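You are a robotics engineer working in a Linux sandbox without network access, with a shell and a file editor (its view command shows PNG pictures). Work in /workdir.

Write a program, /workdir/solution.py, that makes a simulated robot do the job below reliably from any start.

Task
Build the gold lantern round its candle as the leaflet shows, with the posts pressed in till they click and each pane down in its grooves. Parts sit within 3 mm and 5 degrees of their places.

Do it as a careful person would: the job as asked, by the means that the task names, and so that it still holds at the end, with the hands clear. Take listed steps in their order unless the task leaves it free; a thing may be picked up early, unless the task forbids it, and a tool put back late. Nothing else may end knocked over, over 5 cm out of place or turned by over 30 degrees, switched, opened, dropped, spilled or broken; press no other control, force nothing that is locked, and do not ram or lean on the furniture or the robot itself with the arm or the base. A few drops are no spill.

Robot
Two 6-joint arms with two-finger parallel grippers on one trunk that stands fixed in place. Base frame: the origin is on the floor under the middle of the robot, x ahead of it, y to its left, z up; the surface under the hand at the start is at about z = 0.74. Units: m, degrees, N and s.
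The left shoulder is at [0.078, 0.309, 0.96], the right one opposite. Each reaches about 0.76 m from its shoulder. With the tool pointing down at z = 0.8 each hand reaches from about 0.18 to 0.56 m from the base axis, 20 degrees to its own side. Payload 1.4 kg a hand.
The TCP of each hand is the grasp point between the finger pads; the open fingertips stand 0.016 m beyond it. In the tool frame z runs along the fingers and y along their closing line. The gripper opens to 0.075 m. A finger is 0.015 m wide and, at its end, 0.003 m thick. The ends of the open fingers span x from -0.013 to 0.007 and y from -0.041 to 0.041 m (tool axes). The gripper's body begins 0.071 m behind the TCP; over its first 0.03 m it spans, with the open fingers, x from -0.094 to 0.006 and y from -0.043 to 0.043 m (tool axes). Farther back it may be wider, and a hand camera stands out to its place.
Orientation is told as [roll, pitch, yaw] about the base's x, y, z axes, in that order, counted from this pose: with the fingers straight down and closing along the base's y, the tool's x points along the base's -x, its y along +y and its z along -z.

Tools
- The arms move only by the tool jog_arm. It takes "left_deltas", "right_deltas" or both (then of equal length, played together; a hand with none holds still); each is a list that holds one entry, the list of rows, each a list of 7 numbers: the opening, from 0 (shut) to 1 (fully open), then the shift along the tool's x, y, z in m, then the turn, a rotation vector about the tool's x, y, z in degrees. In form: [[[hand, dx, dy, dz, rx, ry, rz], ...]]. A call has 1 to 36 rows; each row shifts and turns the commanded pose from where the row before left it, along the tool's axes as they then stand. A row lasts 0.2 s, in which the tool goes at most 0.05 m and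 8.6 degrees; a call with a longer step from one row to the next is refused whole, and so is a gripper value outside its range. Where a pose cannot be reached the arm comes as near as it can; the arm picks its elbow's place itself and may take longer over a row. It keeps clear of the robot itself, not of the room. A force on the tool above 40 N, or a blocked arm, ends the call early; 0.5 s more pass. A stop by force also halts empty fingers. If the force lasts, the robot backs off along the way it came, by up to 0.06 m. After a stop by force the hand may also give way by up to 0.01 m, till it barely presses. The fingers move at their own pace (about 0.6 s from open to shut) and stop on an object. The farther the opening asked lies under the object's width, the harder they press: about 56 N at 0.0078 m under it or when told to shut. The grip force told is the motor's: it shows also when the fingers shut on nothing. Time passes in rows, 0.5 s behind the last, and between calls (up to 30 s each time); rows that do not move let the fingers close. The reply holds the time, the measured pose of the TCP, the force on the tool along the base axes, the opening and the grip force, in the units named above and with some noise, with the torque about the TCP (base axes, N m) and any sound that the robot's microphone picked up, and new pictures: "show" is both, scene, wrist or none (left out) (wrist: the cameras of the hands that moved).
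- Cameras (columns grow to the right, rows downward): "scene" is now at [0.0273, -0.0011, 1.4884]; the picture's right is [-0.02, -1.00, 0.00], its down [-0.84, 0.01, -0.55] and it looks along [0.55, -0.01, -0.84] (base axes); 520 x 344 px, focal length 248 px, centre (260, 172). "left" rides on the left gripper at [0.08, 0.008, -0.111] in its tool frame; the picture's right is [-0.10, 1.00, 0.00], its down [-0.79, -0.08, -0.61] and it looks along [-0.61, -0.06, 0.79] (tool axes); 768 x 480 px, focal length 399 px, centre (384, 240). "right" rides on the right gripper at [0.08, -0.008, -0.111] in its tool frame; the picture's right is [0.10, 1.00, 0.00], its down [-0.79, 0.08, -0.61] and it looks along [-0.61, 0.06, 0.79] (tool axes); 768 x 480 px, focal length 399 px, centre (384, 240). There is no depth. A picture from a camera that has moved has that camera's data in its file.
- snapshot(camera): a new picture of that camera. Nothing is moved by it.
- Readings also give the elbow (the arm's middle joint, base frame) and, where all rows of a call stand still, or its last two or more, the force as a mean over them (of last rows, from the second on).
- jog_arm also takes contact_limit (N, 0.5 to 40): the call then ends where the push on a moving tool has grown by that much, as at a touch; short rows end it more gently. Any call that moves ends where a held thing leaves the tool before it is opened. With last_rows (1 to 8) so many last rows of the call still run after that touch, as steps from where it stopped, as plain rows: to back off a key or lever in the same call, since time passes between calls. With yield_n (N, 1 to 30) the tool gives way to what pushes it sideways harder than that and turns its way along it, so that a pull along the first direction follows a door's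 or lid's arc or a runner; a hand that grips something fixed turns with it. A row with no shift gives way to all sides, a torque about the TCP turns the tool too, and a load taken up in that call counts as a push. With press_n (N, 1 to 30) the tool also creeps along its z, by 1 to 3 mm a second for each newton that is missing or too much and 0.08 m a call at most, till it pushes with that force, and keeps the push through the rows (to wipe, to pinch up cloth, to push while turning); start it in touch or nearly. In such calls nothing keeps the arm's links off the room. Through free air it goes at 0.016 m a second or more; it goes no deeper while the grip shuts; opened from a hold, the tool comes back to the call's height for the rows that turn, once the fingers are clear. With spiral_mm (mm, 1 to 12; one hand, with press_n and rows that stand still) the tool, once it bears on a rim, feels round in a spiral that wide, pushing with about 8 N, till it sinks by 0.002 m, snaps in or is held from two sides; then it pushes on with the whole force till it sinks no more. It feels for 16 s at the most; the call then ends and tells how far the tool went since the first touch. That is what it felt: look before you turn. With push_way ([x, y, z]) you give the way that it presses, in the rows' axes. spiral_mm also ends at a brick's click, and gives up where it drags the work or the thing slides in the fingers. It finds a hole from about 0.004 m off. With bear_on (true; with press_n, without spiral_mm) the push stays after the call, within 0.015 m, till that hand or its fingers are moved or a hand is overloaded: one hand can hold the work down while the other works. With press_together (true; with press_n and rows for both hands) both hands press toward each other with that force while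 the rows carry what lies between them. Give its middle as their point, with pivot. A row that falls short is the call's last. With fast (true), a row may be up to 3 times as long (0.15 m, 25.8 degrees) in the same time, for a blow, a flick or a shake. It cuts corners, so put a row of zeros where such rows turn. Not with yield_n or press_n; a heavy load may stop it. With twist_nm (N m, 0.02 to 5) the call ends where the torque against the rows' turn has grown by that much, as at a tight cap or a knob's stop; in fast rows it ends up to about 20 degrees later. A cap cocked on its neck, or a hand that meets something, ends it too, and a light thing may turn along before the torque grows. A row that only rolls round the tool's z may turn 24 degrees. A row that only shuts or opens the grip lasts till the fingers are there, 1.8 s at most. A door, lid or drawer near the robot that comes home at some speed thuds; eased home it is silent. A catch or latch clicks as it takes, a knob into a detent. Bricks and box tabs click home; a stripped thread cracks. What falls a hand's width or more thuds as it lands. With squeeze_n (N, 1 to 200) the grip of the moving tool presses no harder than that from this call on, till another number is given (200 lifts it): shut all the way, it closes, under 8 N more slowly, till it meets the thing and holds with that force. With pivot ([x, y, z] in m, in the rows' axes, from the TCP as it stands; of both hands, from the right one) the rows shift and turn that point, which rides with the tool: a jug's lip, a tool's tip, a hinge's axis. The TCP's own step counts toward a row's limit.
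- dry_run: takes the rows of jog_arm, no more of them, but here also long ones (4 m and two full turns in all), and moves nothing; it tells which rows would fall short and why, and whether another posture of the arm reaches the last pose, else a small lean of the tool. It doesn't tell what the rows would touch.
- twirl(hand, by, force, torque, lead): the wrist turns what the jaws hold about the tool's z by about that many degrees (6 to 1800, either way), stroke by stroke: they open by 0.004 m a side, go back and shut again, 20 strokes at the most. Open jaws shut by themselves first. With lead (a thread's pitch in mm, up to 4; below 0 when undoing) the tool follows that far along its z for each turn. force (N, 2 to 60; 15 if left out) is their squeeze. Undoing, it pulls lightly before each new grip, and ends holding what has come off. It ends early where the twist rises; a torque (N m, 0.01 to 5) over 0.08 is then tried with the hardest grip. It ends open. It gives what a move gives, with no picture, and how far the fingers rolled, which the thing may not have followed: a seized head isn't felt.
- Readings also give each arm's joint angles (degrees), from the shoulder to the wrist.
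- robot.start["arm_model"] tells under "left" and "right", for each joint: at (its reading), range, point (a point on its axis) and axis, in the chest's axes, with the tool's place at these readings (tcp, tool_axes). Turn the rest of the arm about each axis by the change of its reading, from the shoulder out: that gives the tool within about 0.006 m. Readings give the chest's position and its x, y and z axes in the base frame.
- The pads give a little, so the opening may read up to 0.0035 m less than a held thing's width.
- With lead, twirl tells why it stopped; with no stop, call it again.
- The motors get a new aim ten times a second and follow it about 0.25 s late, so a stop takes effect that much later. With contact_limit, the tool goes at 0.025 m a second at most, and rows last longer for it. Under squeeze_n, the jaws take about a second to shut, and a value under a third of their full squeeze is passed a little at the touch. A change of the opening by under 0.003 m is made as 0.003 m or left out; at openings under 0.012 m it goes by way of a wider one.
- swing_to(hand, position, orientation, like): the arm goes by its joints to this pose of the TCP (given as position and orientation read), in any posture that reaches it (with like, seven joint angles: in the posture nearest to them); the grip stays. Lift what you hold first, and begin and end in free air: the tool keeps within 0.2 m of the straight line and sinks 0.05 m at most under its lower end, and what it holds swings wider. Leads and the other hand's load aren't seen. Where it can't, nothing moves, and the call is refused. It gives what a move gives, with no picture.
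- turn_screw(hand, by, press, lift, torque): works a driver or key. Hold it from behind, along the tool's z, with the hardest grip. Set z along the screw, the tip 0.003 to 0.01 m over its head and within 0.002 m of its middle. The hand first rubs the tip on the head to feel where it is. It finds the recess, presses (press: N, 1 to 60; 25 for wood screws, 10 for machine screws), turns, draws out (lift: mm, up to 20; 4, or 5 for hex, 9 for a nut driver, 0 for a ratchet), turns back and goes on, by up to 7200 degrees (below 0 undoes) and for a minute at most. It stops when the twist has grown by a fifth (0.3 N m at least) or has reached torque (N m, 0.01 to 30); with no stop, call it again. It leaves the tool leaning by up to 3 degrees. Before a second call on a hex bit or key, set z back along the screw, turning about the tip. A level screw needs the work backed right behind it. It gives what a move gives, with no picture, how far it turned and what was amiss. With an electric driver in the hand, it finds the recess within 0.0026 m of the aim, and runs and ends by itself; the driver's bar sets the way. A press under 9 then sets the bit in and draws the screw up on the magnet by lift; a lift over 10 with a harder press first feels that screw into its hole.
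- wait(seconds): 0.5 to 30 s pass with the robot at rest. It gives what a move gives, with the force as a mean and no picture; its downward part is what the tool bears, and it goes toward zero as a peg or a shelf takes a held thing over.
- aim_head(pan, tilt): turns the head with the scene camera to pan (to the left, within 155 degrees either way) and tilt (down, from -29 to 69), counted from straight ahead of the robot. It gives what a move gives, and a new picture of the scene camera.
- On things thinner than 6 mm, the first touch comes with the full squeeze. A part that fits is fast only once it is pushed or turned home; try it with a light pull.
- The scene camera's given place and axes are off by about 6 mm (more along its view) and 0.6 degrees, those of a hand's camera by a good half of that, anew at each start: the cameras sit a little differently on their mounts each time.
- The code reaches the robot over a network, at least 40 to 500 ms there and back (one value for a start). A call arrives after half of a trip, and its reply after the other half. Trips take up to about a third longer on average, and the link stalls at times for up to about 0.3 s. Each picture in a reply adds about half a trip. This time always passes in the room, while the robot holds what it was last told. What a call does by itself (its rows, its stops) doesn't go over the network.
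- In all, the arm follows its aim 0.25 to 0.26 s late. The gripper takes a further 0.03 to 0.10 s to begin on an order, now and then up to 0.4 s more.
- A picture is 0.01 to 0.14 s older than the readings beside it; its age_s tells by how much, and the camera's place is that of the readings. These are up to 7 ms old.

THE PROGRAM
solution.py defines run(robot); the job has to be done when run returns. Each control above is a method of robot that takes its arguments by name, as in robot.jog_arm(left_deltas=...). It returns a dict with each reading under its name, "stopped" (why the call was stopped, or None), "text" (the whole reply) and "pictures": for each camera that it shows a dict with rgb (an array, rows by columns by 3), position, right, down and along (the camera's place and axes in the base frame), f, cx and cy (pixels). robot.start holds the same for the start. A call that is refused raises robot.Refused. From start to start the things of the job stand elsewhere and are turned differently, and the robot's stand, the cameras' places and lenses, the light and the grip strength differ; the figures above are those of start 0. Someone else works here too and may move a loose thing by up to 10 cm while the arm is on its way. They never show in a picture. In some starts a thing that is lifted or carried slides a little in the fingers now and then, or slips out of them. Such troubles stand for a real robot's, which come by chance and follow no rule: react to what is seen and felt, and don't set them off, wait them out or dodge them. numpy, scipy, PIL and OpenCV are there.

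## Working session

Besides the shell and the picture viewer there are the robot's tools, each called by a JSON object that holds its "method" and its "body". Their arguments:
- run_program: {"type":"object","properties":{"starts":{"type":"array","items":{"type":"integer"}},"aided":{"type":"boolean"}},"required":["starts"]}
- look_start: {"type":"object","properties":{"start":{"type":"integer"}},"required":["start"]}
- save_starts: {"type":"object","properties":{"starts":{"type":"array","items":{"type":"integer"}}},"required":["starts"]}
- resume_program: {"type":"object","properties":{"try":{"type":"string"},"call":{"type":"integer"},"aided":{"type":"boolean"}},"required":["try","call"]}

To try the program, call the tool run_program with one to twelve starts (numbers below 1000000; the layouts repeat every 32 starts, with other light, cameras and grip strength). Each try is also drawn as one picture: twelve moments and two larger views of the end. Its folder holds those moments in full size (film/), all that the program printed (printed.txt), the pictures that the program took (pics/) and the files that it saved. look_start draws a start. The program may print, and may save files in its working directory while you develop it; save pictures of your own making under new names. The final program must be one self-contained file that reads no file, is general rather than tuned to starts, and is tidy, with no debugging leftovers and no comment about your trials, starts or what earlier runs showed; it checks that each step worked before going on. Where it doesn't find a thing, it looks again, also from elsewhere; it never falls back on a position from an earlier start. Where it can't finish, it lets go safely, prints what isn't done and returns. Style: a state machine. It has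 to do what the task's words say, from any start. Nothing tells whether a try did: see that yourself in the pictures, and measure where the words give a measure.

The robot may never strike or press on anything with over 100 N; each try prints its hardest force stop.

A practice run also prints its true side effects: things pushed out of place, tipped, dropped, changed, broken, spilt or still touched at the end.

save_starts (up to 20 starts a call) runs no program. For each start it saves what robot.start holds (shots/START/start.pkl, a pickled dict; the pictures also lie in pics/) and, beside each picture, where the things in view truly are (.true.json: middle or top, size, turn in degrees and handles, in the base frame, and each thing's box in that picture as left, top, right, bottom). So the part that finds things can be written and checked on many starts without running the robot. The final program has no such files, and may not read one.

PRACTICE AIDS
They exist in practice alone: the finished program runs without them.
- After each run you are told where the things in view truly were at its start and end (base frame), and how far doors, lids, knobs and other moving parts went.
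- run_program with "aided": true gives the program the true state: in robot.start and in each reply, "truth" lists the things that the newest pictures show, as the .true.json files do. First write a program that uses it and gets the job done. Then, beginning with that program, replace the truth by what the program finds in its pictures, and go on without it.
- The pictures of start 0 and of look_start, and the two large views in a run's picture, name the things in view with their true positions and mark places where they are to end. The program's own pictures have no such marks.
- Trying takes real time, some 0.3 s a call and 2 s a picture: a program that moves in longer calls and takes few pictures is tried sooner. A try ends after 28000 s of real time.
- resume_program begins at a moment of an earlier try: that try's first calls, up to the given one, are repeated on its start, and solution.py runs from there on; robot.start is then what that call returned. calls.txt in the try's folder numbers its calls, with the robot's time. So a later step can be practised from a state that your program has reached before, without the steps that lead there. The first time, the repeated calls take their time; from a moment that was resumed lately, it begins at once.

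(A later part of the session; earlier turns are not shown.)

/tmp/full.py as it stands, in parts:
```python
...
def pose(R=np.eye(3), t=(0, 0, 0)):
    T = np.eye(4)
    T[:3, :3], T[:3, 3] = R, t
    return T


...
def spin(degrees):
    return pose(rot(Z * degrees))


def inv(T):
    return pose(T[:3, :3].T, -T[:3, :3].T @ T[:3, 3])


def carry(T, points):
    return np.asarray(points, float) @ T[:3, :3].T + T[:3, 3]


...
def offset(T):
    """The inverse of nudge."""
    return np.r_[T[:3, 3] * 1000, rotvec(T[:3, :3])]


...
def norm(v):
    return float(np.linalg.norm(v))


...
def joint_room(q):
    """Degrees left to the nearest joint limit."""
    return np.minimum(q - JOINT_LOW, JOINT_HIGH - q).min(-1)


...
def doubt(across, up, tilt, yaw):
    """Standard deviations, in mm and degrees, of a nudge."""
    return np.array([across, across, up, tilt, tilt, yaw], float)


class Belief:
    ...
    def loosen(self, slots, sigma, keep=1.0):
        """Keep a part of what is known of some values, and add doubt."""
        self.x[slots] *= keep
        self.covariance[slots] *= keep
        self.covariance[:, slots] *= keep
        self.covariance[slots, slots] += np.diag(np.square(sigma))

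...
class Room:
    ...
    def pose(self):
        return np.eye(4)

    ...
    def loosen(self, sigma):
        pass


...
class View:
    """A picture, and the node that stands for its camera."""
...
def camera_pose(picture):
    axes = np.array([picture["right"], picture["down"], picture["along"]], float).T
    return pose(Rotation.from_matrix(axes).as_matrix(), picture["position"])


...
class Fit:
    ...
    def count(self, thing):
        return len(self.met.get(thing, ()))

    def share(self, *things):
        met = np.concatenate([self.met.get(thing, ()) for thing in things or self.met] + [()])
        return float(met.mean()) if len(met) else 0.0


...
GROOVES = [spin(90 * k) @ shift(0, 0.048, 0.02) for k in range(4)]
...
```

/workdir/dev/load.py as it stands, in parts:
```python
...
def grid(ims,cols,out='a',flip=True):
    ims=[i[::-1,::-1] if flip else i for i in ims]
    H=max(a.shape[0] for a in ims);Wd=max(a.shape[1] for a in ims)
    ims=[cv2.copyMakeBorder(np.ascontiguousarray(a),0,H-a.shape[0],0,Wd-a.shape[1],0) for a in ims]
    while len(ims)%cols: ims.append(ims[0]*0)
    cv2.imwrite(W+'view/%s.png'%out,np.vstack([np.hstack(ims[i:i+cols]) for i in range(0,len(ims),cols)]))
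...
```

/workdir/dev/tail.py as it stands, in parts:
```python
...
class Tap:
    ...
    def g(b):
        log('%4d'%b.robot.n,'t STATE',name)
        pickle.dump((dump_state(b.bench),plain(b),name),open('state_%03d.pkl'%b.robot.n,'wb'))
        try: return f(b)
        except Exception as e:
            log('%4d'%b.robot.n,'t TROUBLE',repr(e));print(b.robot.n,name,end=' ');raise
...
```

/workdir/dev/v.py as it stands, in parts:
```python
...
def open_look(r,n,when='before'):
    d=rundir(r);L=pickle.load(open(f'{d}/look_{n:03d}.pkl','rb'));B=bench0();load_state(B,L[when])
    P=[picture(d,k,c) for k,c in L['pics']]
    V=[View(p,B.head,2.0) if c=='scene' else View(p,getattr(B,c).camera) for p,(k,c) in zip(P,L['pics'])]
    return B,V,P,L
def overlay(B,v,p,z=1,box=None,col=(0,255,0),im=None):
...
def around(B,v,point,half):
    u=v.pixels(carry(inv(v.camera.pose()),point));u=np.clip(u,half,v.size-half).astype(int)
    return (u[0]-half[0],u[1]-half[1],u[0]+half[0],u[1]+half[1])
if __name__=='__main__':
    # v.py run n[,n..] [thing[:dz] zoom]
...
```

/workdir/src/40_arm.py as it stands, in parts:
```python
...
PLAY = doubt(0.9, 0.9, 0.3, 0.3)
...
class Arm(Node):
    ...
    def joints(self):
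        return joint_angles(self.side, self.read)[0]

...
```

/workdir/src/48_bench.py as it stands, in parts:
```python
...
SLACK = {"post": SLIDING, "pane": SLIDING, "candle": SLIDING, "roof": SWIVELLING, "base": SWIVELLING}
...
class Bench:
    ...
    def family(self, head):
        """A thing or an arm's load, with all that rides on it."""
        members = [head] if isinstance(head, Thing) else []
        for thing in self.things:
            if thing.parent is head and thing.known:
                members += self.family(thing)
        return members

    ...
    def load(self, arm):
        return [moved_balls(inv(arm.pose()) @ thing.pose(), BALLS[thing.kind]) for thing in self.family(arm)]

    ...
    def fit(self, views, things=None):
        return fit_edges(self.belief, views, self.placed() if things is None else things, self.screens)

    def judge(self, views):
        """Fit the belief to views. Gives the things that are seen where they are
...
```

View /workdir/view/a.png

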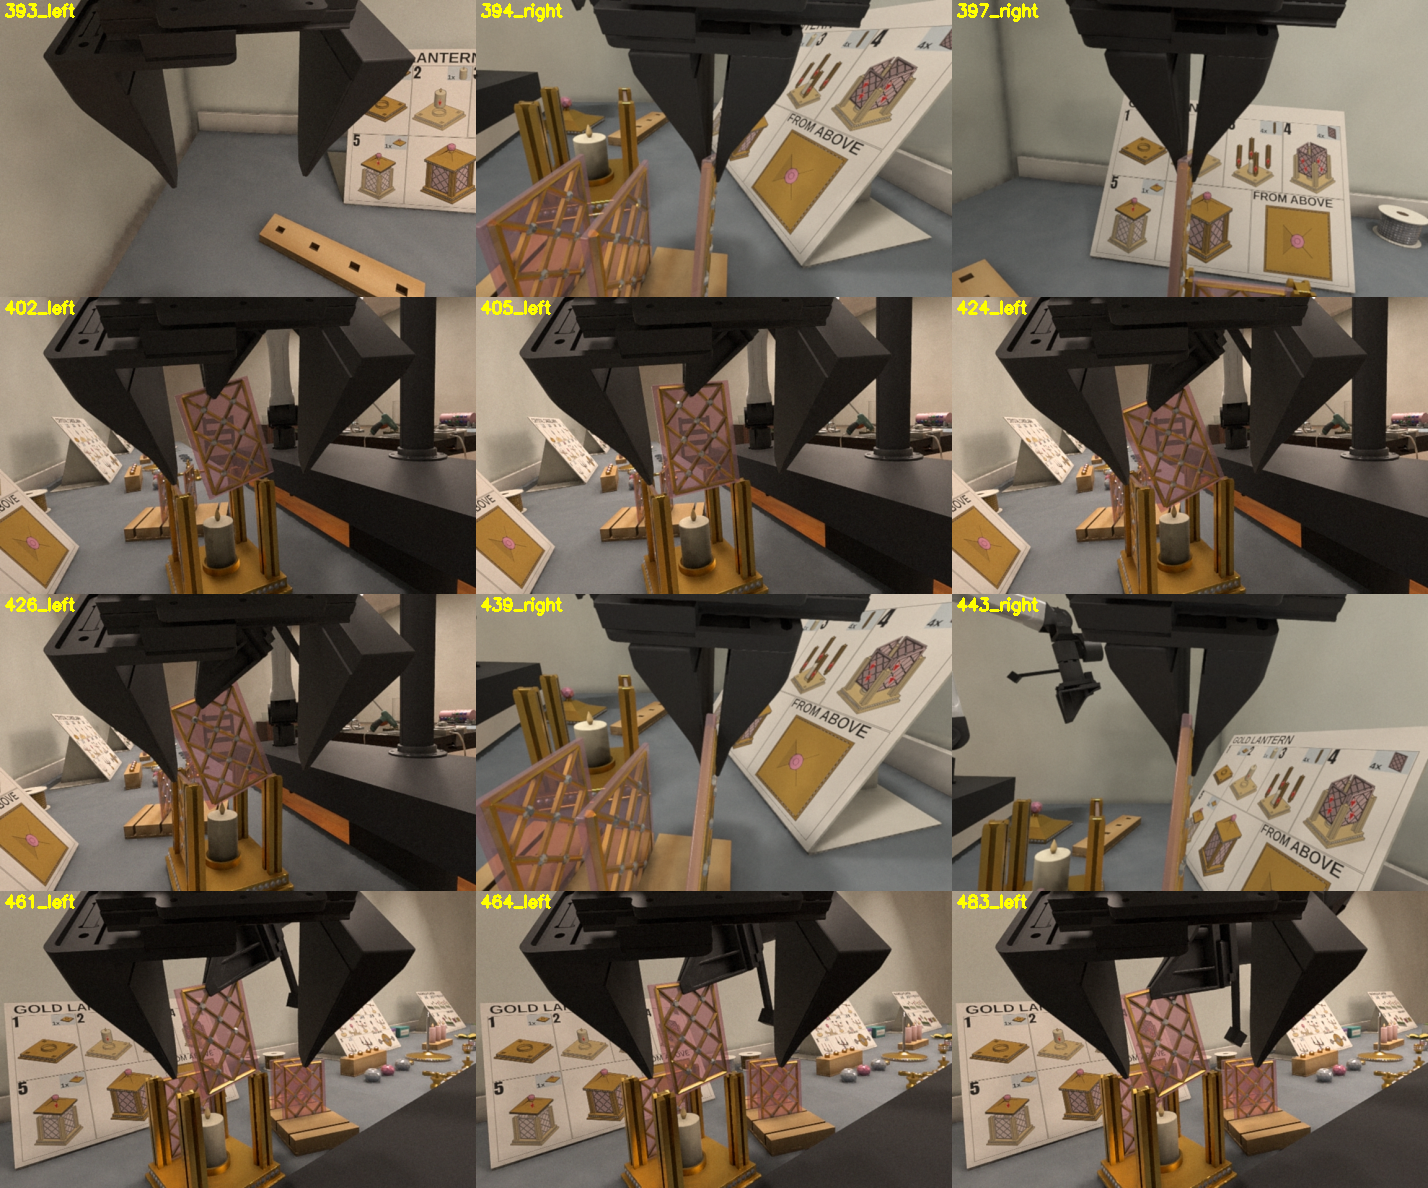

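View /workdir/view/b.png

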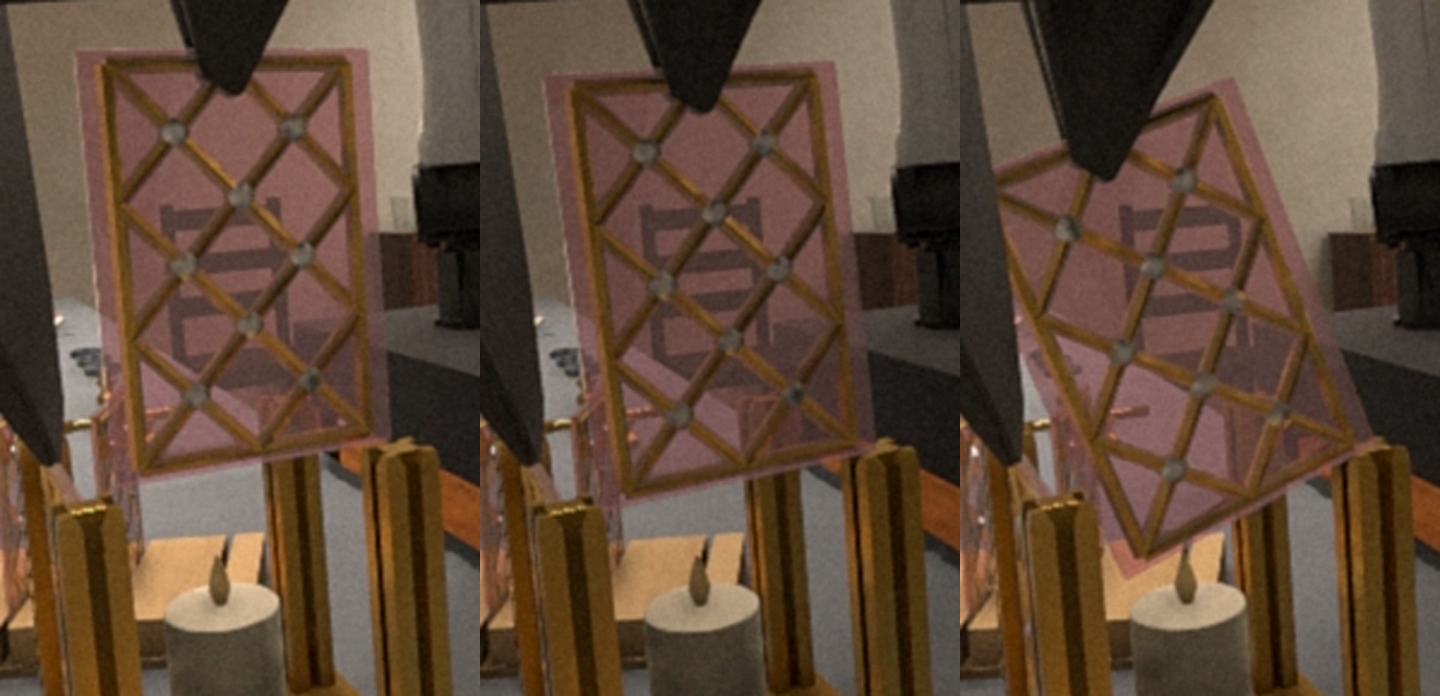

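```bash
cd /workdir; cat src/30_*.py src/28_*.py; grep -E "STATE|LOOK r l|LOOK l r" runs/062_start107/log.txt | sed -n '/set_pane/,$p' | cut -c1-260 | head -16; cat dev/load.py
```

```text
# --------------------------------------------------------------------------
# Pictures, and fitting the edges of known shapes to them
# --------------------------------------------------------------------------
class View:
    """A picture, and the node that stands for its camera."""

    def __init__(self, picture, camera, noise=1.5):
        self.camera, self.noise = camera, noise
        self.f = float(picture["f"])
        self.centre = np.array([picture["cx"], picture["cy"]], float) - 0.5
        self.size = np.array(picture["rgb"].shape[1::-1])
        r, g, b = cv2.split(cv2.GaussianBlur(picture["rgb"].astype(np.float32), (0, 0), 0.7))
        grey = (r + g + b) / 3
        self.channels = cv2.merge([grey, 1.2 * (r - b), 1.2 * (r + b - 2 * g)])
        r, g, b = np.log(r + 12), np.log(g + 12), np.log(b + 12)
        self.tints = cv2.merge([r - b, r + b - 2 * g, np.log(grey + 12)])

    def pixels(self, points):
        """Pixels of points given in the camera's frame."""
        return points[..., :2] / np.maximum(points[..., 2:], 1e-3) * self.f + self.centre

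    def rays(self, pixels):
        """Directions, in the camera's frame, through pixels."""
        flat = (np.asarray(pixels, float) - self.centre) / self.f
        return np.concatenate([flat, np.ones_like(flat[..., :1])], -1)

    def inside(self, pixels, margin=0):
        return np.all((pixels >= margin) & (pixels <= self.size - 1 - margin), -1)


def camera_pose(picture):
    axes = np.array([picture["right"], picture["down"], picture["along"]], float).T
    return pose(Rotation.from_matrix(axes).as_matrix(), picture["position"])


def sample(image, pixels):
    """Values of an image at a two-dimensional array of pixels."""
    pixels = np.asarray(pixels, np.float32)
    return cv2.remap(image, pixels[..., 0], pixels[..., 1], cv2.INTER_LINEAR,
                     borderMode=cv2.BORDER_REPLICATE)


def first_hit(solids, eye, points, grow):
    """At what part of the way from the eye to each point it first meets a convex solid
    that is grown by a margin; 1 if it meets none."""
    first = np.ones(len(points))
    for planes in solids:
        at_eye = planes[:, :3] @ eye + planes[:, 3] - grow
        at_point = points @ planes[:, :3].T + planes[:, 3] - grow
        slope = at_point - at_eye
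        cross = -at_eye / np.where(np.abs(slope) < 1e-12, 1e-12, slope)
        enter = np.where(slope < 0, cross, 0).max(1)
        leave = np.where(slope >= 0, cross, 1).min(1)
        first = np.where((enter > 0) & (enter < np.minimum(leave, first)), enter, first)
    return first


def hidden_by(screens, eye, points):
    """Which points are hidden by screens, each a shape, its pose and a margin."""
    hidden = np.zeros(len(points), bool)
    for shape, T, margin in screens:
        back = inv(T)
        hidden[~hidden] = first_hit(shape.solids, carry(back, eye), carry(back, points[~hidden]), margin) < 1
    return hidden


def visible_edges(view, things, screens):
    """The edge samples that a view should show, no closer than three pixels:
    their points and directions in the room, and the numbers of their things."""
    camera = view.camera.pose()
    eye, back = camera[:3, 3], inv(camera)
    poses = [thing.pose() for thing in things]
    found = [np.zeros((0, 7))]
    for number, (thing, T) in enumerate(zip(things, poses)):
        own_eye = carry(inv(T), eye)
        edges = thing.shape.edges_from(own_eye)
        seen = carry(back @ T, edges[:, :3])
        edges = edges[(seen[:, 2] > 0.02) & view.inside(view.pixels(seen), 3)]
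        edges = edges[first_hit(thing.shape.solids, own_eye, edges[:, :3], -0.0003) == 1]
        found.append(np.c_[carry(T, edges[:, :3]), edges[:, 3:] @ T[:3, :3].T, np.full(len(edges), number)])
    found = np.vstack(found)
    found = found[~hidden_by(screens, eye, found[:, :3])]
    for number, (thing, T) in enumerate(zip(things, poses)):
        found = found[(found[:, 6] == number) | ~hidden_by([(thing.shape, T, -0.0002)], eye, found[:, :3])]
    cells = view.pixels(carry(back, found[:, :3])) // 3
    found = found[np.sort(np.unique(cells @ [1, 1000], return_index=True)[1])]
    return found[:, :3], found[:, 3:6], found[:, 6].astype(int)


class Samples:
    """A view's edge samples: pixels, normals, and how far each moves along its
    normal for a unit change of each estimated value."""

    def __init__(self, view, things, screens, slopes):
        points, ways, self.numbers = visible_edges(view, things, screens)
        camera = view.camera.pose()
        seen = carry(inv(camera), points)
        self.view, self.pixels = view, view.pixels(seen)
        along = view.pixels(seen + ways @ camera[:3, :3] * 1e-4) - self.pixels
        self.normals = along[:, ::-1] * [1, -1] / (np.linalg.norm(along, axis=1)[:, None] + 1e-9)
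        push = np.c_[self.normals, -(self.normals * seen[:, :2]).sum(1) / seen[:, 2]] * view.f / seen[:, 2:]
        push = push @ camera[:3, :3].T
        wrench = np.c_[push, np.cross(points, push)]
        self.slope, self.signs = -wrench @ slopes[view.camera], np.zeros(len(points))
        for number in np.unique(self.numbers):
            own, thing = self.numbers == number, things[number]
            self.slope[own] += wrench[own] @ slopes[thing]
            if thing.shape.warm:
                behind = [carry(camera, view.rays(self.pixels[own] + self.normals[own] * k) * (seen[own, 2:] + 0.3))
                          for k in (-2, 2)]
                covered = [hidden_by([(thing.shape, thing.pose(), 0)], camera[:3, 3], far) for far in behind]
                self.signs[own] = covered[0] * 1.0 - covered[1]

    def profiles(self, reach):
        """Edge strength along each normal. A sign tells that the colour gets less
        warm along the normal, as it does from gold to the background."""
        steps = np.arange(-reach - 1, reach + 2)
        track = self.pixels[:, None] + self.normals[:, None] * steps[None, :, None]
        along = self.normals[:, None, ::-1] * [1.5, -1.5]
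        values = sum(sample(self.view.channels, track + along * k) for k in (-1, 0, 1)) / 3
        change = values[:, 2:] - values[:, :-2]
        size = np.linalg.norm(change, axis=2)
        agree = -change[..., 1] / (size + 1e-6) * self.signs[:, None]
        strength = size / (cv2.blur(values[..., 0], (9, 1))[:, 1:-1] + 25)
        strength *= np.where(self.signs[:, None] != 0, np.clip(0.55 + agree, 0.15, 1.3), 1)
        return strength * self.view.inside(track[:, 1:-1], 1)


def nearest_peaks(strength, spread):
    """For each sample and each offset: the best edge nearby and its weight."""
    width = strength.shape[1]
    left, mid, right = strength[:, :-2], strength[:, 1:-1], strength[:, 2:]
    is_peak = (mid > left) & (mid >= right) & (mid > 0.035)
    fine = 0.5 * (left - right) / np.minimum(left - 2 * mid + right, -1e-6)
    steps = np.arange(width) - width // 2
    places = steps[1:-1] + np.clip(fine, -0.5, 0.5)
    weights = np.where(is_peak, mid ** 2 / (mid ** 2 + 0.10 ** 2), 0)
    best = np.argsort(-weights, 1)[:, :8]
    places, weights = np.take_along_axis(places, best, 1), np.take_along_axis(weights, best, 1)
    near = weights[:, None] / (1 + ((places[:, None] - steps[None, :, None]) / spread) ** 2)
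    pick = near.argmax(2)
    return np.take_along_axis(places, pick, 1), np.take_along_axis(weights, pick, 1)


def best_step(J, strength, noise, used, tries, spreads):
    """The step, in standard deviations, that lays the samples on the strongest
    edges, tried from many random beginnings. used is the step already taken."""
    reach, size, rows = strength.shape[1] // 2, J.shape[1], np.arange(len(J))
    outer = (J[:, :, None] * J[:, None, :]).reshape(len(J), -1)
    steps = np.random.default_rng(0).normal(size=(tries, size)) - used
    steps *= np.minimum(1, 0.6 * reach / (np.sqrt(((steps @ J.T) ** 2).mean(1)) + 1e-9))[:, None]
    steps[0] = 0
    for spread in spreads:
        places, weights = nearest_peaks(strength, spread)
        for _ in range(4):
            at = steps @ J.T
            index = np.clip(np.rint(at).astype(int) + reach, 0, 2 * reach)
            aim, weight = places[rows, index], weights[rows, index]
            near = 1 / (1 + ((aim - at) / spread) ** 2)
            trust = weight * near ** 2 / noise ** 2
            H = (trust @ outer).reshape(-1, size, size) + np.eye(size)
            steps = np.linalg.solve(H, ((trust * aim) @ J - used)[..., None])[..., 0]
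        scores = (weight * near).sum(1) - ((used + steps) ** 2).sum(1)
        order = np.argsort(-scores)
        steps, best = steps[order[:len(order) // 3 + 1]], order[0]
    return steps[0], H[best], (np.abs(aim - at)[best] < 1.3) & (weight[best] > 0.2)


class Fit:
    """For each thing, which of its edge samples in view met an edge."""

    def __init__(self, met):
        self.met = met

    def count(self, thing):
        return len(self.met.get(thing, ()))

    def share(self, *things):
        met = np.concatenate([self.met.get(thing, ()) for thing in things or self.met] + [()])
        return float(met.mean()) if len(met) else 0.0


def fit_edges(belief, views, things, screens):
    """Change the belief so that the things' edges lie on those in the pictures.
    screens() gives what else hides them."""
    prior = belief.x.copy()
    values, vectors = np.linalg.eigh(belief.covariance)
    root = vectors * np.sqrt(np.maximum(values, 0))
    used = np.zeros(len(prior))
    slopes = {node: node.slope() @ root for node in things + [view.camera for view in views]}
    for stage, spreads in enumerate(((5, 3, 1.5), (2, 1.2), (1.0,))):
        groups = [Samples(view, things, screens(), slopes) for view in views]
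        groups = [group for group in groups if len(group.pixels)]
        if not groups:
            return Fit({})
        J = np.vstack([group.slope for group in groups])
        ways = np.linalg.eigh(J.T @ J)[1][:, ::-1]
        effects = np.abs(J @ ways).max(0)
        reach, tries, keep = 6, 1, effects >= min(0.03, effects.max())
        if stage == 0:
            range_px = np.percentile(np.linalg.norm(J, axis=1), 90)
            reach, tries = int(np.clip(3 * range_px + 3, 6, 60)), int(np.clip(3 * range_px ** 2, 12, 400))
            keep = effects >= min(max(0.7, np.sort(effects)[-min(18, len(effects))]), effects.max())
        ways = ways[:, keep]
        strength = np.vstack([group.profiles(reach) for group in groups])
        noise = np.concatenate([np.full(len(group.pixels), group.view.noise) for group in groups])
        step, H, met = best_step(J @ ways, strength, noise, used @ ways, tries, spreads)
        used += ways @ step
        belief.x = prior + root @ used
    learnt = root @ ways
    belief.covariance = belief.covariance - learnt @ (np.eye(len(H)) - np.linalg.inv(H)) @ learnt.T
    numbers = np.concatenate([group.numbers for group in groups])
    outlines = np.concatenate([group.signs != 0 for group in groups])
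    return Fit({thing: met[(numbers == number) & (outlines | (not thing.shape.faint))]
                for number, thing in enumerate(things)})


# --------------------------------------------------------------------------
# What is believed about the places of cameras, hands and things
# --------------------------------------------------------------------------
def doubt(across, up, tilt, yaw):
    """Standard deviations, in mm and degrees, of a nudge."""
    return np.array([across, across, up, tilt, tilt, yaw], float)


class Belief:
    """All estimated values, with their joint covariance."""

    def __init__(self):
        self.x, self.covariance = np.zeros(0), np.zeros((0, 0))

    def add(self, sigma):
        slots = slice(len(self.x), len(self.x) + len(sigma))
        self.x = np.pad(self.x, (0, len(sigma)))
        self.covariance = np.pad(self.covariance, (0, len(sigma)))
        self.loosen(slots, sigma)
        return slots

    def loosen(self, slots, sigma, keep=1.0):
        """Keep a part of what is known of some values, and add doubt."""
        self.x[slots] *= keep
        self.covariance[slots] *= keep
        self.covariance[:, slots] *= keep
        self.covariance[slots, slots] += np.diag(np.square(sigma))

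    def expect_small(self, slope, sigma):
        """Take it that slope @ x is zero, give or take sigma."""
        cross = self.covariance @ slope.T
        self.covariance -= cross @ np.linalg.solve(slope @ cross + sigma ** 2 * np.eye(len(slope)), cross.T)

    def save(self):
        return self.x.copy(), self.covariance.copy()

    def restore(self, saved):
        self.x, self.covariance = saved[0].copy(), saved[1].copy()


class Room:
    """The frame in which all poses are finally given."""

    def pose(self):
        return np.eye(4)

    def slope(self):
        return 0.0

    def loosen(self, sigma):
        pass


ROOM = Room()


class Node:
    """Something whose pose, relative to a parent, is estimated."""

    def __init__(self, belief, sigma, local=np.eye(4)):
        self.belief, self.slots = belief, belief.add(sigma)
        self.parent, self.local, self.pivot = ROOM, local, np.eye(4)

    def relative(self, x):
        return self.local @ self.pivot @ nudge(x) @ inv(self.pivot)

    def pose(self):
        return self.parent.pose() @ self.relative(self.belief.x[self.slots])

    def point(self):
        return self.pose()[:3, 3]

    def slope(self):
        """The twist (m, radians, about the room's origin) for a unit change of each value."""
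        x = self.belief.x[self.slots]
        above, slope = self.parent.pose(), np.zeros((6, len(self.belief.x))) + self.parent.slope()
        back = inv(above @ self.relative(x))
        for k, step in enumerate(np.eye(len(x)) * 1e-4):
            D = (above @ self.relative(x + step) @ back - np.eye(4)) * 1e4
            slope[:, self.slots.start + k] = [*D[:3, 3], D[2, 1], D[0, 2], D[1, 0]]
        return slope

    def loosen(self, sigma):
        self.belief.loosen(self.slots, sigma)


class Thing(Node):
    def __init__(self, belief, kind, shape=None):
        super().__init__(belief, np.zeros(6))
        self.kind, self.shape = kind, shape or SHAPES[kind]
        self.known, self.sigma, self.misses = False, np.zeros(6), 0

    def put(self, parent, local, sigma, pivot=np.eye(4)):
        """Begin anew from this pose. The doubt applies in the frame pivot, given in the thing's."""
        self.parent, self.local, self.sigma, self.pivot, self.known = parent, local, sigma, pivot, True
        self.belief.loosen(self.slots, sigma, keep=0.0)

    def lose(self):
        """Give it up for lost, keeping only its last pose."""
        self.put(ROOM, self.pose(), np.zeros(6))
        self.known, self.misses = False, 2

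    def placed(self):
        return self.known and (not isinstance(self.parent, Thing) or self.parent.placed())


 252 t STATE set_pane
 272 LOOK l r base:39/0.97 postB:72/1.00 paneB:131/0.98 candle:61/1.00 post0:169/0.76 post1:198/0.92 post2:97/0.73 post3:67/0.84 pane0:286/0.81 pane1:188/0.71 pane2:210/0.80 pane3:331/0.74   0.4s
 275 LOOK l r base:50/0.96 postB:72/1.00 paneB:126/0.98 candle:68/1.00 post0:176/0.78 post1:199/0.91 post2:97/0.77 post3:69/0.88 pane0:268/0.81 pane1:167/0.75 pane2:183/0.78 pane3:342/0.76   0.3s
 286 LOOK l r base:56/0.93 postB:72/1.00 paneB:123/0.98 candle:81/1.00 post0:170/0.77 post1:197/0.92 post2:95/0.79 post3:75/0.84 pane0:251/0.80 pane1:155/0.75 pane2:165/0.75 pane3:335/0.75   0.3s
 296 LOOK l r base:105/0.85 postB:73/1.00 paneB:107/0.98 candle:117/0.95 post0:108/0.80 post1:171/0.87 post2:151/0.79 post3:130/0.85 pane0:145/0.81 pane1:121/0.77 pane2:116/0.66 pane3:157/0.79   0.3s
 301 LOOK l r base:121/0.85 postB:73/1.00 paneB:116/0.98 candle:116/0.96 post0:163/0.86 post1:181/0.92 post2:149/0.90 post3:162/0.82 pane0:130/0.80 pane1:239/0.78 pane2:159/0.72 pane3:234/0.77   0.4s
 301 t STATE set_pane
 321 LOOK r l base:128/0.77 postB:66/0.92 paneB:53/1.00 candle:54/1.00 post0:103/0.95 post1:86/0.83 post2:140/0.77 post3:117/0.74 pane0:339/0.74 pane1:49/0.80 pane2:99/0.69 pane3:97/0.87   0.3s
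 324 LOOK r l base:128/0.73 postB:79/0.81 paneB:66/0.98 candle:54/1.00 post0:99/0.97 post1:73/0.84 post2:142/0.78 post3:117/0.72 pane0:324/0.73 pane1:38/0.74 pane2:78/0.72 pane3:107/0.88   0.3s
 342 LOOK r l base:129/0.76 postB:79/0.94 paneB:71/0.97 candle:55/0.98 post0:100/0.98 post1:55/0.85 post2:141/0.79 post3:110/0.76 pane0:306/0.70 pane1:15/0.67 pane2:27/0.63 pane3:119/0.89   0.3s
 352 LOOK r l base:92/0.78 postB:99/1.00 paneB:47/0.98 candle:66/0.98 post0:124/0.93 post1:15/1.00 post2:88/0.90 post3:157/0.80 pane0:185/0.70 pane1:47/0.81 pane3:140/0.74   0.3s
 357 LOOK r l base:88/0.86 postB:128/1.00 paneB:35/1.00 candle:64/0.94 post0:131/0.85 post1:65/0.91 post2:156/0.92 post3:162/0.74 pane0:250/0.75 pane1:78/0.82 pane2:79/0.78 pane3:143/0.83   0.4s
 357 t STATE set_pane
 377 LOOK r l base:9/1.00 postB:47/1.00 paneB:92/0.89 candle:6/1.00 post0:105/0.91 post1:50/1.00 post2:120/0.89 post3:53/0.92 pane0:150/0.85 pane1:334/0.73 pane2:151/0.77 pane3:164/0.91   0.3s
 380 LOOK r l base:11/1.00 postB:46/1.00 paneB:92/0.89 candle:10/1.00 post0:95/0.89 post1:49/1.00 post2:123/0.89 post3:53/0.89 pane0:164/0.88 pane1:344/0.74 pane2:122/0.88 pane3:188/0.82   0.3s
 397 LOOK r l base:15/0.93 postB:48/1.00 paneB:102/0.86 candle:19/1.00 post0:102/0.90 post1:46/1.00 post2:128/0.88 post3:57/0.84 pane0:186/0.90 pane1:332/0.71 pane2:110/0.88 pane3:182/0.89   0.4s
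import glob,pickle,sys,os,time
W='/workdir/'
def source(upto=99): return ''.join(open(f).read() for f in sorted(glob.glob(W+'src/*.py')) if int(os.path.basename(f)[:2])<=upto)
open(W+'dev/_all.py','w').write(source())
from _all import *
np.set_printoptions(precision=2,suppress=True,linewidth=170)
def grid(ims,cols,out='a',flip=True):
    ims=[i[::-1,::-1] if flip else i for i in ims]
    H=max(a.shape[0] for a in ims);Wd=max(a.shape[1] for a in ims)
    ims=[cv2.copyMakeBorder(np.ascontiguousarray(a),0,H-a.shape[0],0,Wd-a.shape[1],0) for a in ims]
    while len(ims)%cols: ims.append(ims[0]*0)
    cv2.imwrite(W+'view/%s.png'%out,np.vstack([np.hstack(ims[i:i+cols]) for i in range(0,len(ims),cols)]))
def rpy2R(o): return Rotation.from_euler('xyz',o,degrees=True).as_matrix()@np.diag([-1.,1,-1])
import json
NAMES={'lantern base':'base','lantern roof':'roof','lantern candle':'candle','lantern post':'post','trellis pane':'pane','post block':'post block','slotted block':'pane block'}
def truth_things(items):
    out=[]
    for t in items:
        if t['name'] in NAMES:
            k=NAMES[t['name']];z=t['foot_top_z'][0]+(.013 if k=='post' else 0)
            T=standing(*t['centre'][:2],t['yaw'],z)
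            if not any(k==a and norm(T[:3,3]-b[:3,3])<.005 for a,b in out): out.append((k,T))
    return out
_LAY={}
def layout(start):
    s=start%32
    if s not in _LAY:
        items=sum([json.load(open(f))['things'] for f in glob.glob(W+f'shots/{s}/pics/*.true.json')],[])
        _LAY[s]=truth_things(items)
    return _LAY[s]

def shot(s): return pickle.load(open(W+f'shots/{s}/start.pkl','rb'))
class Fake:
    def __init__(s,d): s.start=d
    def snapshot(s,camera): return s.start
def true_bench(s):
    B=Bench(Fake(shot(s)));L=layout(s);tr=dict(L)
    for k,blk,z in(('post','post block',0),('pane','pane block',0)):
        P=[T for kk,T in L if kk==k]
        if blk not in tr: tr[blk]=standing(*np.mean([T[:2,3] for T in P],0),yaw_of(P[0]),.74)
    for th in B.things[:5]: th.put(ROOM,tr[th.kind],np.zeros(6))
    B.edge=table_edge(View(shot(s)['pictures']['scene'],Node(Belief(),np.zeros(6),camera_pose(shot(s)['pictures']['scene']))))
    return B
```

```bash
cd /workdir; sed -n '/ 301 t STATE/,/ 357 t STATE/p' runs/062_start107/log.txt | grep -E "LOOK|SHIFT" | cut -c1-200; cd dev; cat > y1.py <<'EOF'
from v import *
def pic(n,d='061_start107'):
    f=glob.glob(W+f'runs/{d}/pics/{n:03d}_*.png')[0]
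    return dict(json.load(open(f[:-4]+'.json')),rgb=cv2.imread(f)[...,::-1].copy()),f[:-4].split('_')[-1]
def views(B,*ns):
    V,P=[],[]
    for n in ns:
        p,c=pic(n);a=getattr(B,c);before=a.joints();a.read=camera_pose(p)@inv(a.told_mount)
        keep=.95*np.exp(-norm(a.joints()-before)/40);B.belief.loosen(a.play,PLAY*np.sqrt(1-keep**2),keep)
        V.append(View(p,a.camera));P.append(p)
    return V,P
def report(B,th,V):
    f=B.fit(V) if 0 else None
def start():
    B,_,_,L=open_look('62_107',int(sys.argv[1]) if len(sys.argv)>1 else 314,'before')
    th=B.family(B.right)[0];B.base.loosen(doubt(3,0,0,2));B.left.opening=.075
    return B,th
if __name__=='__main__':
    B,th=start();H0=th.local.copy();ims=[]
    fits=[];f0=Bench.fit
    def ff(B,v,t=None): fits.append(f0(B,v,t));return fits[-1]
    Bench.fit=ff
    for ns,slid in (((348,),0),((352,),5),((356,357),5),((359,360),0),((378,379),.8)):
        V,P=views(B,*ns);th.loosen(SLACK['pane']*slid);n=len(fits);seen,missing=B.judge(V)
        print(ns,[(f.count(th),round(f.share(th),2)) for f in fits[n:]],th in seen,offset(inv(H0)@inv(B.right.pose())@th.pose()))
        ims+=[overlay(B,v,p,2,around(B,v,carry(th.pose(),[0,0,.05]),np.array([120,150])))[::-1,::-1] for v,p in zip(V,P)]
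    grid(ims[:6],3,flip=False)
EOF
```

```text
 306 LOOK r base:39/0.67 roof:44/0.95 postB:19/1.00 paneB:28/0.61 candle:46/1.00 post0:41/0.95 post1:85/0.75 post3:87/0.82 pane0:88/0.88 pane1:170/0.74 pane2:175/0.81   0.2s
 309 LOOK r base:2/0.50 roof:32/0.94 postB:15/1.00 paneB:21/0.52 candle:29/1.00 post0:7/0.86 post1:61/0.82 post3:62/0.90 pane0:92/0.88 pane1:157/0.79 pane2:137/0.71   0.1s
 313 LOOK r base:38/0.66 roof:45/0.87 postB:50/1.00 paneB:21/0.48 candle:41/1.00 post0:69/0.93 post1:76/0.83 post2:8/1.00 post3:81/0.88 pane0:70/0.81 pane1:169/0.80 pane2:144/0.78 pane3:3/1.00   0.2s
 316 LOOK r postB:66/0.91 paneB:1/1.00 post0:44/0.93 post2:26/0.85 pane0:67/0.82 pane1:8/0.75 pane3:78/0.87   0.1s
     SHIFT pane0 in hand [-2.32 -0.08  0.99  0.    0.01  0.11]
 321 LOOK r l base:128/0.77 postB:66/0.92 paneB:53/1.00 candle:54/1.00 post0:103/0.95 post1:86/0.83 post2:140/0.77 post3:117/0.74 pane0:339/0.74 pane1:49/0.80 pane2:99/0.69 pane3:97/0.87   0.3s
 324 LOOK r l base:128/0.73 postB:79/0.81 paneB:66/0.98 candle:54/1.00 post0:99/0.97 post1:73/0.84 post2:142/0.78 post3:117/0.72 pane0:324/0.73 pane1:38/0.74 pane2:78/0.72 pane3:107/0.88   0.3s
 342 LOOK r l base:129/0.76 postB:79/0.94 paneB:71/0.97 candle:55/0.98 post0:100/0.98 post1:55/0.85 post2:141/0.79 post3:110/0.76 pane0:306/0.70 pane1:15/0.67 pane2:27/0.63 pane3:119/0.89   0.3s
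 352 LOOK r l base:92/0.78 postB:99/1.00 paneB:47/0.98 candle:66/0.98 post0:124/0.93 post1:15/1.00 post2:88/0.90 post3:157/0.80 pane0:185/0.70 pane1:47/0.81 pane3:140/0.74   0.3s
 357 LOOK r l base:88/0.86 postB:128/1.00 paneB:35/1.00 candle:64/0.94 post0:131/0.85 post1:65/0.91 post2:156/0.92 post3:162/0.74 pane0:250/0.75 pane1:78/0.82 pane2:79/0.78 pane3:143/0.83   0.4s
```

```bash
cd /workdir/dev; python y1.py 313
```

```text
(348,) [(67, 0.66)] True [ 0.22 -0.25  0.69 -0.15  0.01 -0.  ]
(352,) [(71, 0.54), (67, 0.6)] True [ 0.46 -0.26 -6.63 -0.16  0.53  0.06]
(356, 357) [(334, 0.79)] True [ -0.67  -0.34 -20.58  -0.19  -0.68   0.18]
(359, 360) [(331, 0.76)] True [ -0.64  -0.36 -20.51  -0.19  -0.7    0.23]
(378, 379) [(280, 0.41), (251, 0.43), (271, 0.34)] False [ -2.86  -0.37 -23.5   -0.18   0.48   0.22]
```

View /workdir/view/a.png

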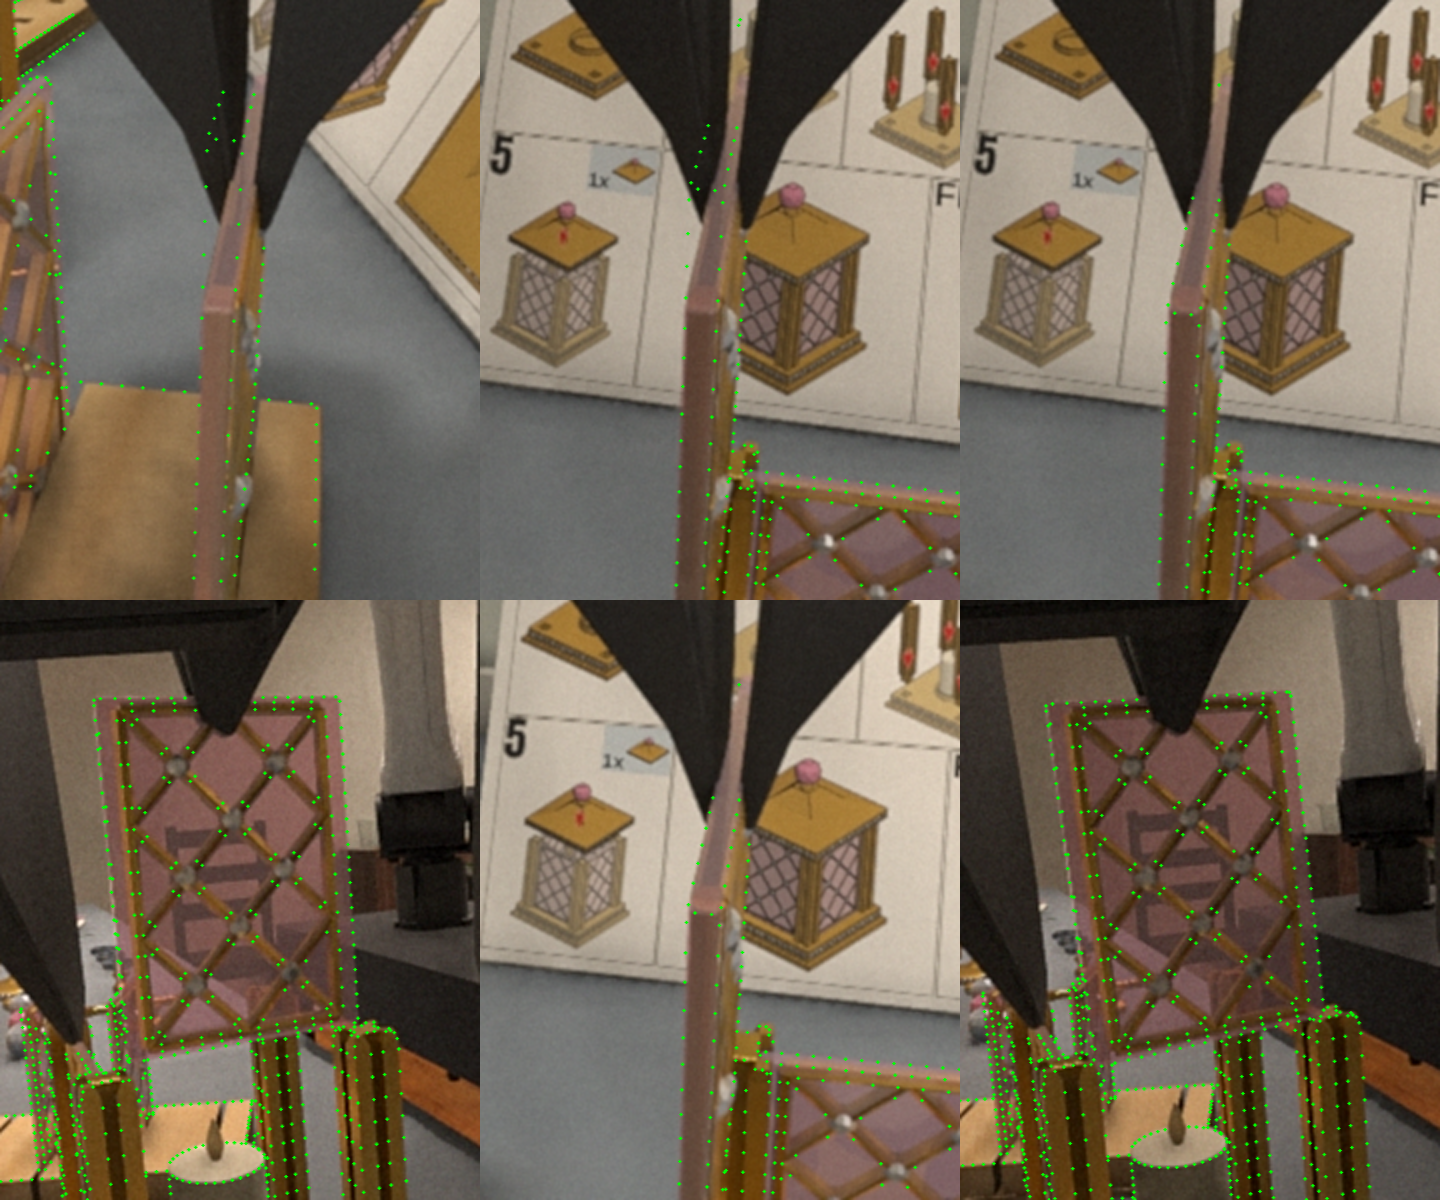

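```bash
cd /workdir/dev; cat > y2.py <<'EOF'
from y1 import *
B,th=start();H0=th.local.copy();ims=[]
def away():
    o=[offset(inv(B.base.pose()@g@spin(k))@th.pose()) for g in GROOVES for k in(0,180)]
    return min(o,key=lambda v:norm(v[:2])+abs(v[5]))
for ns,slid in (((348,),0),((352,),5),((356,357),5),((359,360),0),((378,379),25),((380,381),5),((394,),5),((397,),5),((401,402),5),((404,405),2),((423,424),25),((425,426),5),((439,),10),((456,),5),((460,461),10),((463,464),5),((482,483),10),((484,485),5),((488,489),5)):
    V,P=views(B,*ns);th.loosen(SLACK['pane']*slid);seen,missing=B.judge(V)
    print(ns,th in seen,'in hand',offset(inv(H0)@inv(B.right.pose())@th.pose()),'away',away(),'room %.1f'%joint_room(B.right.joints()[None])[0],B.right.joints())
EOF
python y2.py 313; sed -n 330,392p ../runs/061_start107/calls.txt | head -0; cat ../src/12_*.py | sed -n 1,60p
```

```text
(348,) True in hand [ 0.22 -0.25  0.69 -0.15  0.01 -0.  ] away [-230.08  -40.5    11.78    0.28    0.28  -22.92] room 47.2 [  7.55  23.49 102.33  40.83  64.71 -62.85]
(352,) True in hand [ 0.46 -0.26 -6.63 -0.16  0.53  0.06] away [ -1.09   0.29 138.31  -0.49   1.37   0.22] room 15.8 [ 57.01  32.83  56.67  72.16 114.01  46.34]
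(356, 357) True in hand [ -0.67  -0.34 -20.58  -0.19  -0.68   0.18] away [ -2.59  -0.04 124.17  -0.5   -0.01   0.46] room 15.8 [ 57.03  32.84  56.64  72.18 114.02  46.36]
(359, 360) True in hand [ -0.64  -0.36 -20.51  -0.19  -0.7    0.23] away [ -3.15   2.14 119.49   1.34   2.02   0.98] room 17.6 [ 55.37  32.48  58.28  70.38 110.83  45.34]
(378, 379) False in hand [ -0.6   -0.36 -20.54  -0.19  -0.69   0.22] away [15.04  4.06 91.53  1.45 -1.11 -0.22] room 26.9 [ 55.4   31.64  66.61  61.14 113.55  45.76]
(380, 381) False in hand [ -0.58  -0.36 -20.56  -0.19  -0.68   0.22] away [15.    3.94 91.12  1.42 -1.07 -0.23] room 26.8 [ 55.41  31.69  66.59  61.17 113.55  45.75]
(394,) True in hand [-44.77  -0.4  -19.53  -0.18  20.97   0.22] away [-272.95  -27.27   11.94    3.38   20.5   -23.26] room 44.8 [  7.24  21.35 100.8   43.15  64.71 -62.46]
(397,) True in hand [-44.66  -0.39 -23.02  -0.18  21.3    0.23] away [-21.51  -0.33 107.17  -0.3   13.     1.05] room 30.1 [ 59.06  26.18  71.72  57.89 121.34  45.39]
(401, 402) True in hand [-42.31  -0.38 -11.07  -0.15  21.5    0.25] away [-21.46  -0.42 119.68  -0.27  13.21   1.05] room 30.1 [ 59.12  26.21  71.73  57.91 121.35  45.43]
(404, 405) True in hand [-42.71  -0.4  -10.19  -0.15  21.63   0.26] away [ -3.73   4.47 118.99   1.02   2.8    1.26] room 44.2 [ 62.62  20.07  84.72  43.78 130.15  44.68]
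(423, 424) False in hand [-42.7   -0.4  -10.19  -0.14  21.63   0.26] away [10.93  4.19 89.88  0.88  0.02 -0.64] room 45.0 [ 63.04  20.35  91.8   34.72 133.02  44.51]
(425, 426) False in hand [-42.7   -0.4  -10.19  -0.14  21.63   0.26] away [11.15  3.75 89.73  0.63 -0.06 -0.74] room 45.0 [ 63.05  20.36  91.79  34.74 133.01  44.5 ]
(439,) True in hand [-57.75  -0.41  -8.65  -0.14  27.22   0.26] away [-283.11  -21.81   13.24    5.52   27.01  -22.28] room 45.3 [  7.41  22.98 100.68  42.73  64.73 -62.73]
(456,) True in hand [-64.74  -0.43  -3.82  -0.15  31.78   0.27] away [  9.67  -2.16 108.42  -0.4   -0.52   1.65] room 40.5 [ 37.68  -0.08 119.98  13.7   42.52 -38.2 ]
(460, 461) True in hand [-77.61  -0.48  11.78  -0.15  42.88   0.29] away [-12.4   -3.4  114.94  -0.67  10.59   1.69] room 40.5 [ 37.68  -0.09 120.01  13.66  42.51 -38.21]
(463, 464) True in hand [-85.93  -0.49  21.58  -0.15  49.35   0.3 ] away [ -4.78  -4.23 115.74  -1.41   7.62   2.32] room 33.3 [ 35.19  -0.87 129.    -5.38  35.33 -31.65]
(482, 483) True in hand [-90.01  -0.51  47.38  -0.15  62.06   0.29] away [-12.77 -12.94 111.37  -4.21  12.89  -0.2 ] room 31.6 [ 33.69   3.14 139.83 -33.97  33.63 -22.91]
(484, 485) True in hand [-88.7   -0.51  48.73  -0.14  65.78   0.29] away [-13.2  -13.27 113.08  -4.22  16.67  -0.73] room 31.9 [ 33.67   3.11 139.85 -33.99  33.93 -22.89]
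(488, 489) True in hand [-100.78   -0.5    44.95   -0.13   66.14    0.29] away [-13.55  -2.43 113.94  -3.81  13.25   4.8 ] room 24.1 [ 32.09   3.28 139.83 -37.44  26.12 -20.1 ]
# --------------------------------------------------------------------------
# The arms' kinematics, for many postures at once
# --------------------------------------------------------------------------
SIDES = {"left": 1, "right": -1}
DOWN = pose(np.diag([-1.0, 1, -1]))
JOINT_LOW = np.array([-148, -88, 20, -88, 2, -118.0])
JOINT_HIGH = np.array([173, 118, 175, 88, 178, 118.0])
JOINT_AXES = (2, 1, 1, 1, 0, 2)
UPPER_ARM, FOREARM, ELBOW_OFFSET, WRIST_LINK = 0.264, 0.245, 0.06, 0.074
HAND_TO_TCP = shift(-0.044, 0, -0.1663) @ DOWN


def arm_foot(side):
    return np.array([0.06, 0.3 * SIDES[side], 0.96])


def tool_pose(point, yaw, tilt=0.0):
    """Fingers down, then tilted to point along the heading yaw."""
    return pose(rot(Z * yaw) @ rot(-Y * tilt), point) @ DOWN


def turns(axis, degrees):
    T = np.tile(np.eye(4), (len(degrees), 1, 1))
    a, b = (axis + 1) % 3, (axis + 2) % 3
    T[:, a, a] = T[:, b, b] = np.cos(np.radians(degrees))
    T[:, b, a] = np.sin(np.radians(degrees))
    T[:, a, b] = -T[:, b, a]
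    return T


def joint_signs(side):
    s = SIDES[side]
    return np.array([-s, 1, 1, 1, s, s])


def arm_frames(side, q):
    """The frames of the six joints and of the tool, for each row of q."""
    angles = (np.atleast_2d(q) - [0, 0, 0, 180, 90, 0]) * joint_signs(side)
    links = (pose(t=arm_foot(side)), shift(0.02), shift(z=UPPER_ARM), shift(-ELBOW_OFFSET, 0, FOREARM),
             shift(z=-WRIST_LINK), np.eye(4))
    frames = [np.eye(4)]
    for link, axis, angle in zip(links, JOINT_AXES, angles.T):
        frames.append(frames[-1] @ link @ turns(axis, angle))
    return np.stack(frames[1:] + [frames[-1] @ HAND_TO_TCP], 1)


def joint_angles(side, tools):
    """Joint angles for tool poses; out of reach, those of the stretched arm."""
    s, hands = SIDES[side], np.reshape(tools, (-1, 4, 4)) @ inv(HAND_TO_TCP)
    w = hands[:, :3, 3] - arm_foot(side)
    swing = np.degrees(np.arctan2(w[:, 1], w[:, 0]))
    hands = turns(2, -swing) @ hands
    pitch = np.arctan2(hands[:, 0, 2], hands[:, 2, 2])
    sideways = -np.degrees(np.arcsin(np.clip(hands[:, 1, 2], -1, 1)))
    out = np.hypot(w[:, 0], w[:, 1]) - 0.02 + WRIST_LINK * np.sin(pitch)
    up = w[:, 2] + WRIST_LINK * np.cos(pitch)
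    lower = np.hypot(FOREARM, ELBOW_OFFSET)
    bend = np.arccos(np.clip((out ** 2 + up ** 2 - UPPER_ARM ** 2 - lower ** 2) / (2 * UPPER_ARM * lower), -1, 1))
    shoulder = np.degrees(np.arctan2(out, up) - np.arctan2(lower * np.sin(bend), UPPER_ARM + lower * np.cos(bend)))
    elbow = np.degrees(bend + np.arctan2(ELBOW_OFFSET, FOREARM))
```

```bash
cd /workdir; grep -H "SHIFT.*in hand" runs/05[0-9]_*/log.txt runs/06*/log.txt runs/04[5-9]_*/log.txt | python -c "
import sys,re,numpy as np
for l in sys.stdin:
    v=np.array(l[l.index('[')+1:l.index(']')].split(),float)
    if np.linalg.norm(v[:3])>6 or np.linalg.norm(v[3:])>6: print(l.split('/')[1],l.split()[2],v.round(1).tolist())
" | head -70; cd dev; cat > y3.py <<'EOF'
from y1 import *
ims=[]
for n in (341,344,348,352):
    p,c=pic(n);ims.append(p['rgb'][...,::-1][::-1,::-1])
grid(ims,2,flip=False)
EOF
python y3.py
```

```text
050_start17 post1 [3.3, 0.1, 5.2, 0.1, -3.1, -0.0]
051_start1 pane2 [0.2, -0.1, -7.9, 0.0, -0.2, -0.1]
053_start68 pane0 [-0.5, 0.1, -6.3, 0.0, 0.3, 0.0]
053_start75 roof [0.8, 6.3, 2.7, 7.3, -0.8, -0.2]
057_start76 pane3 [1.2, -0.1, -8.8, -0.0, -1.0, -0.0]
057_start82 pane1 [-5.4, -0.0, -3.9, 0.0, 2.5, -0.0]
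057_start82 pane1 [10.8, 0.0, 1.2, 0.0, -5.8, -0.0]
057_start82 pane3 [-4.0, 0.0, -4.8, 0.0, 2.0, -0.0]
057_start82 pane3 [6.7, -0.0, -2.1, -0.0, -3.0, 0.0]
059_start89 pane0 [-5.9, -0.1, -1.7, -0.0, 3.1, -0.0]
059_start93 pane3 [1.7, -0.0, -8.5, 0.0, -1.3, 0.1]
059_start93 pane3 [-1.3, -0.0, -6.9, -0.0, 1.0, 0.1]
059_start94 pane2 [8.5, 0.1, -1.1, 0.0, -1.2, 0.1]
059_start97 pane3 [-2.3, 0.1, -10.6, 0.0, 0.5, 0.0]
059_start97 pane3 [5.3, 0.1, -3.6, -0.0, -2.5, -0.0]
```

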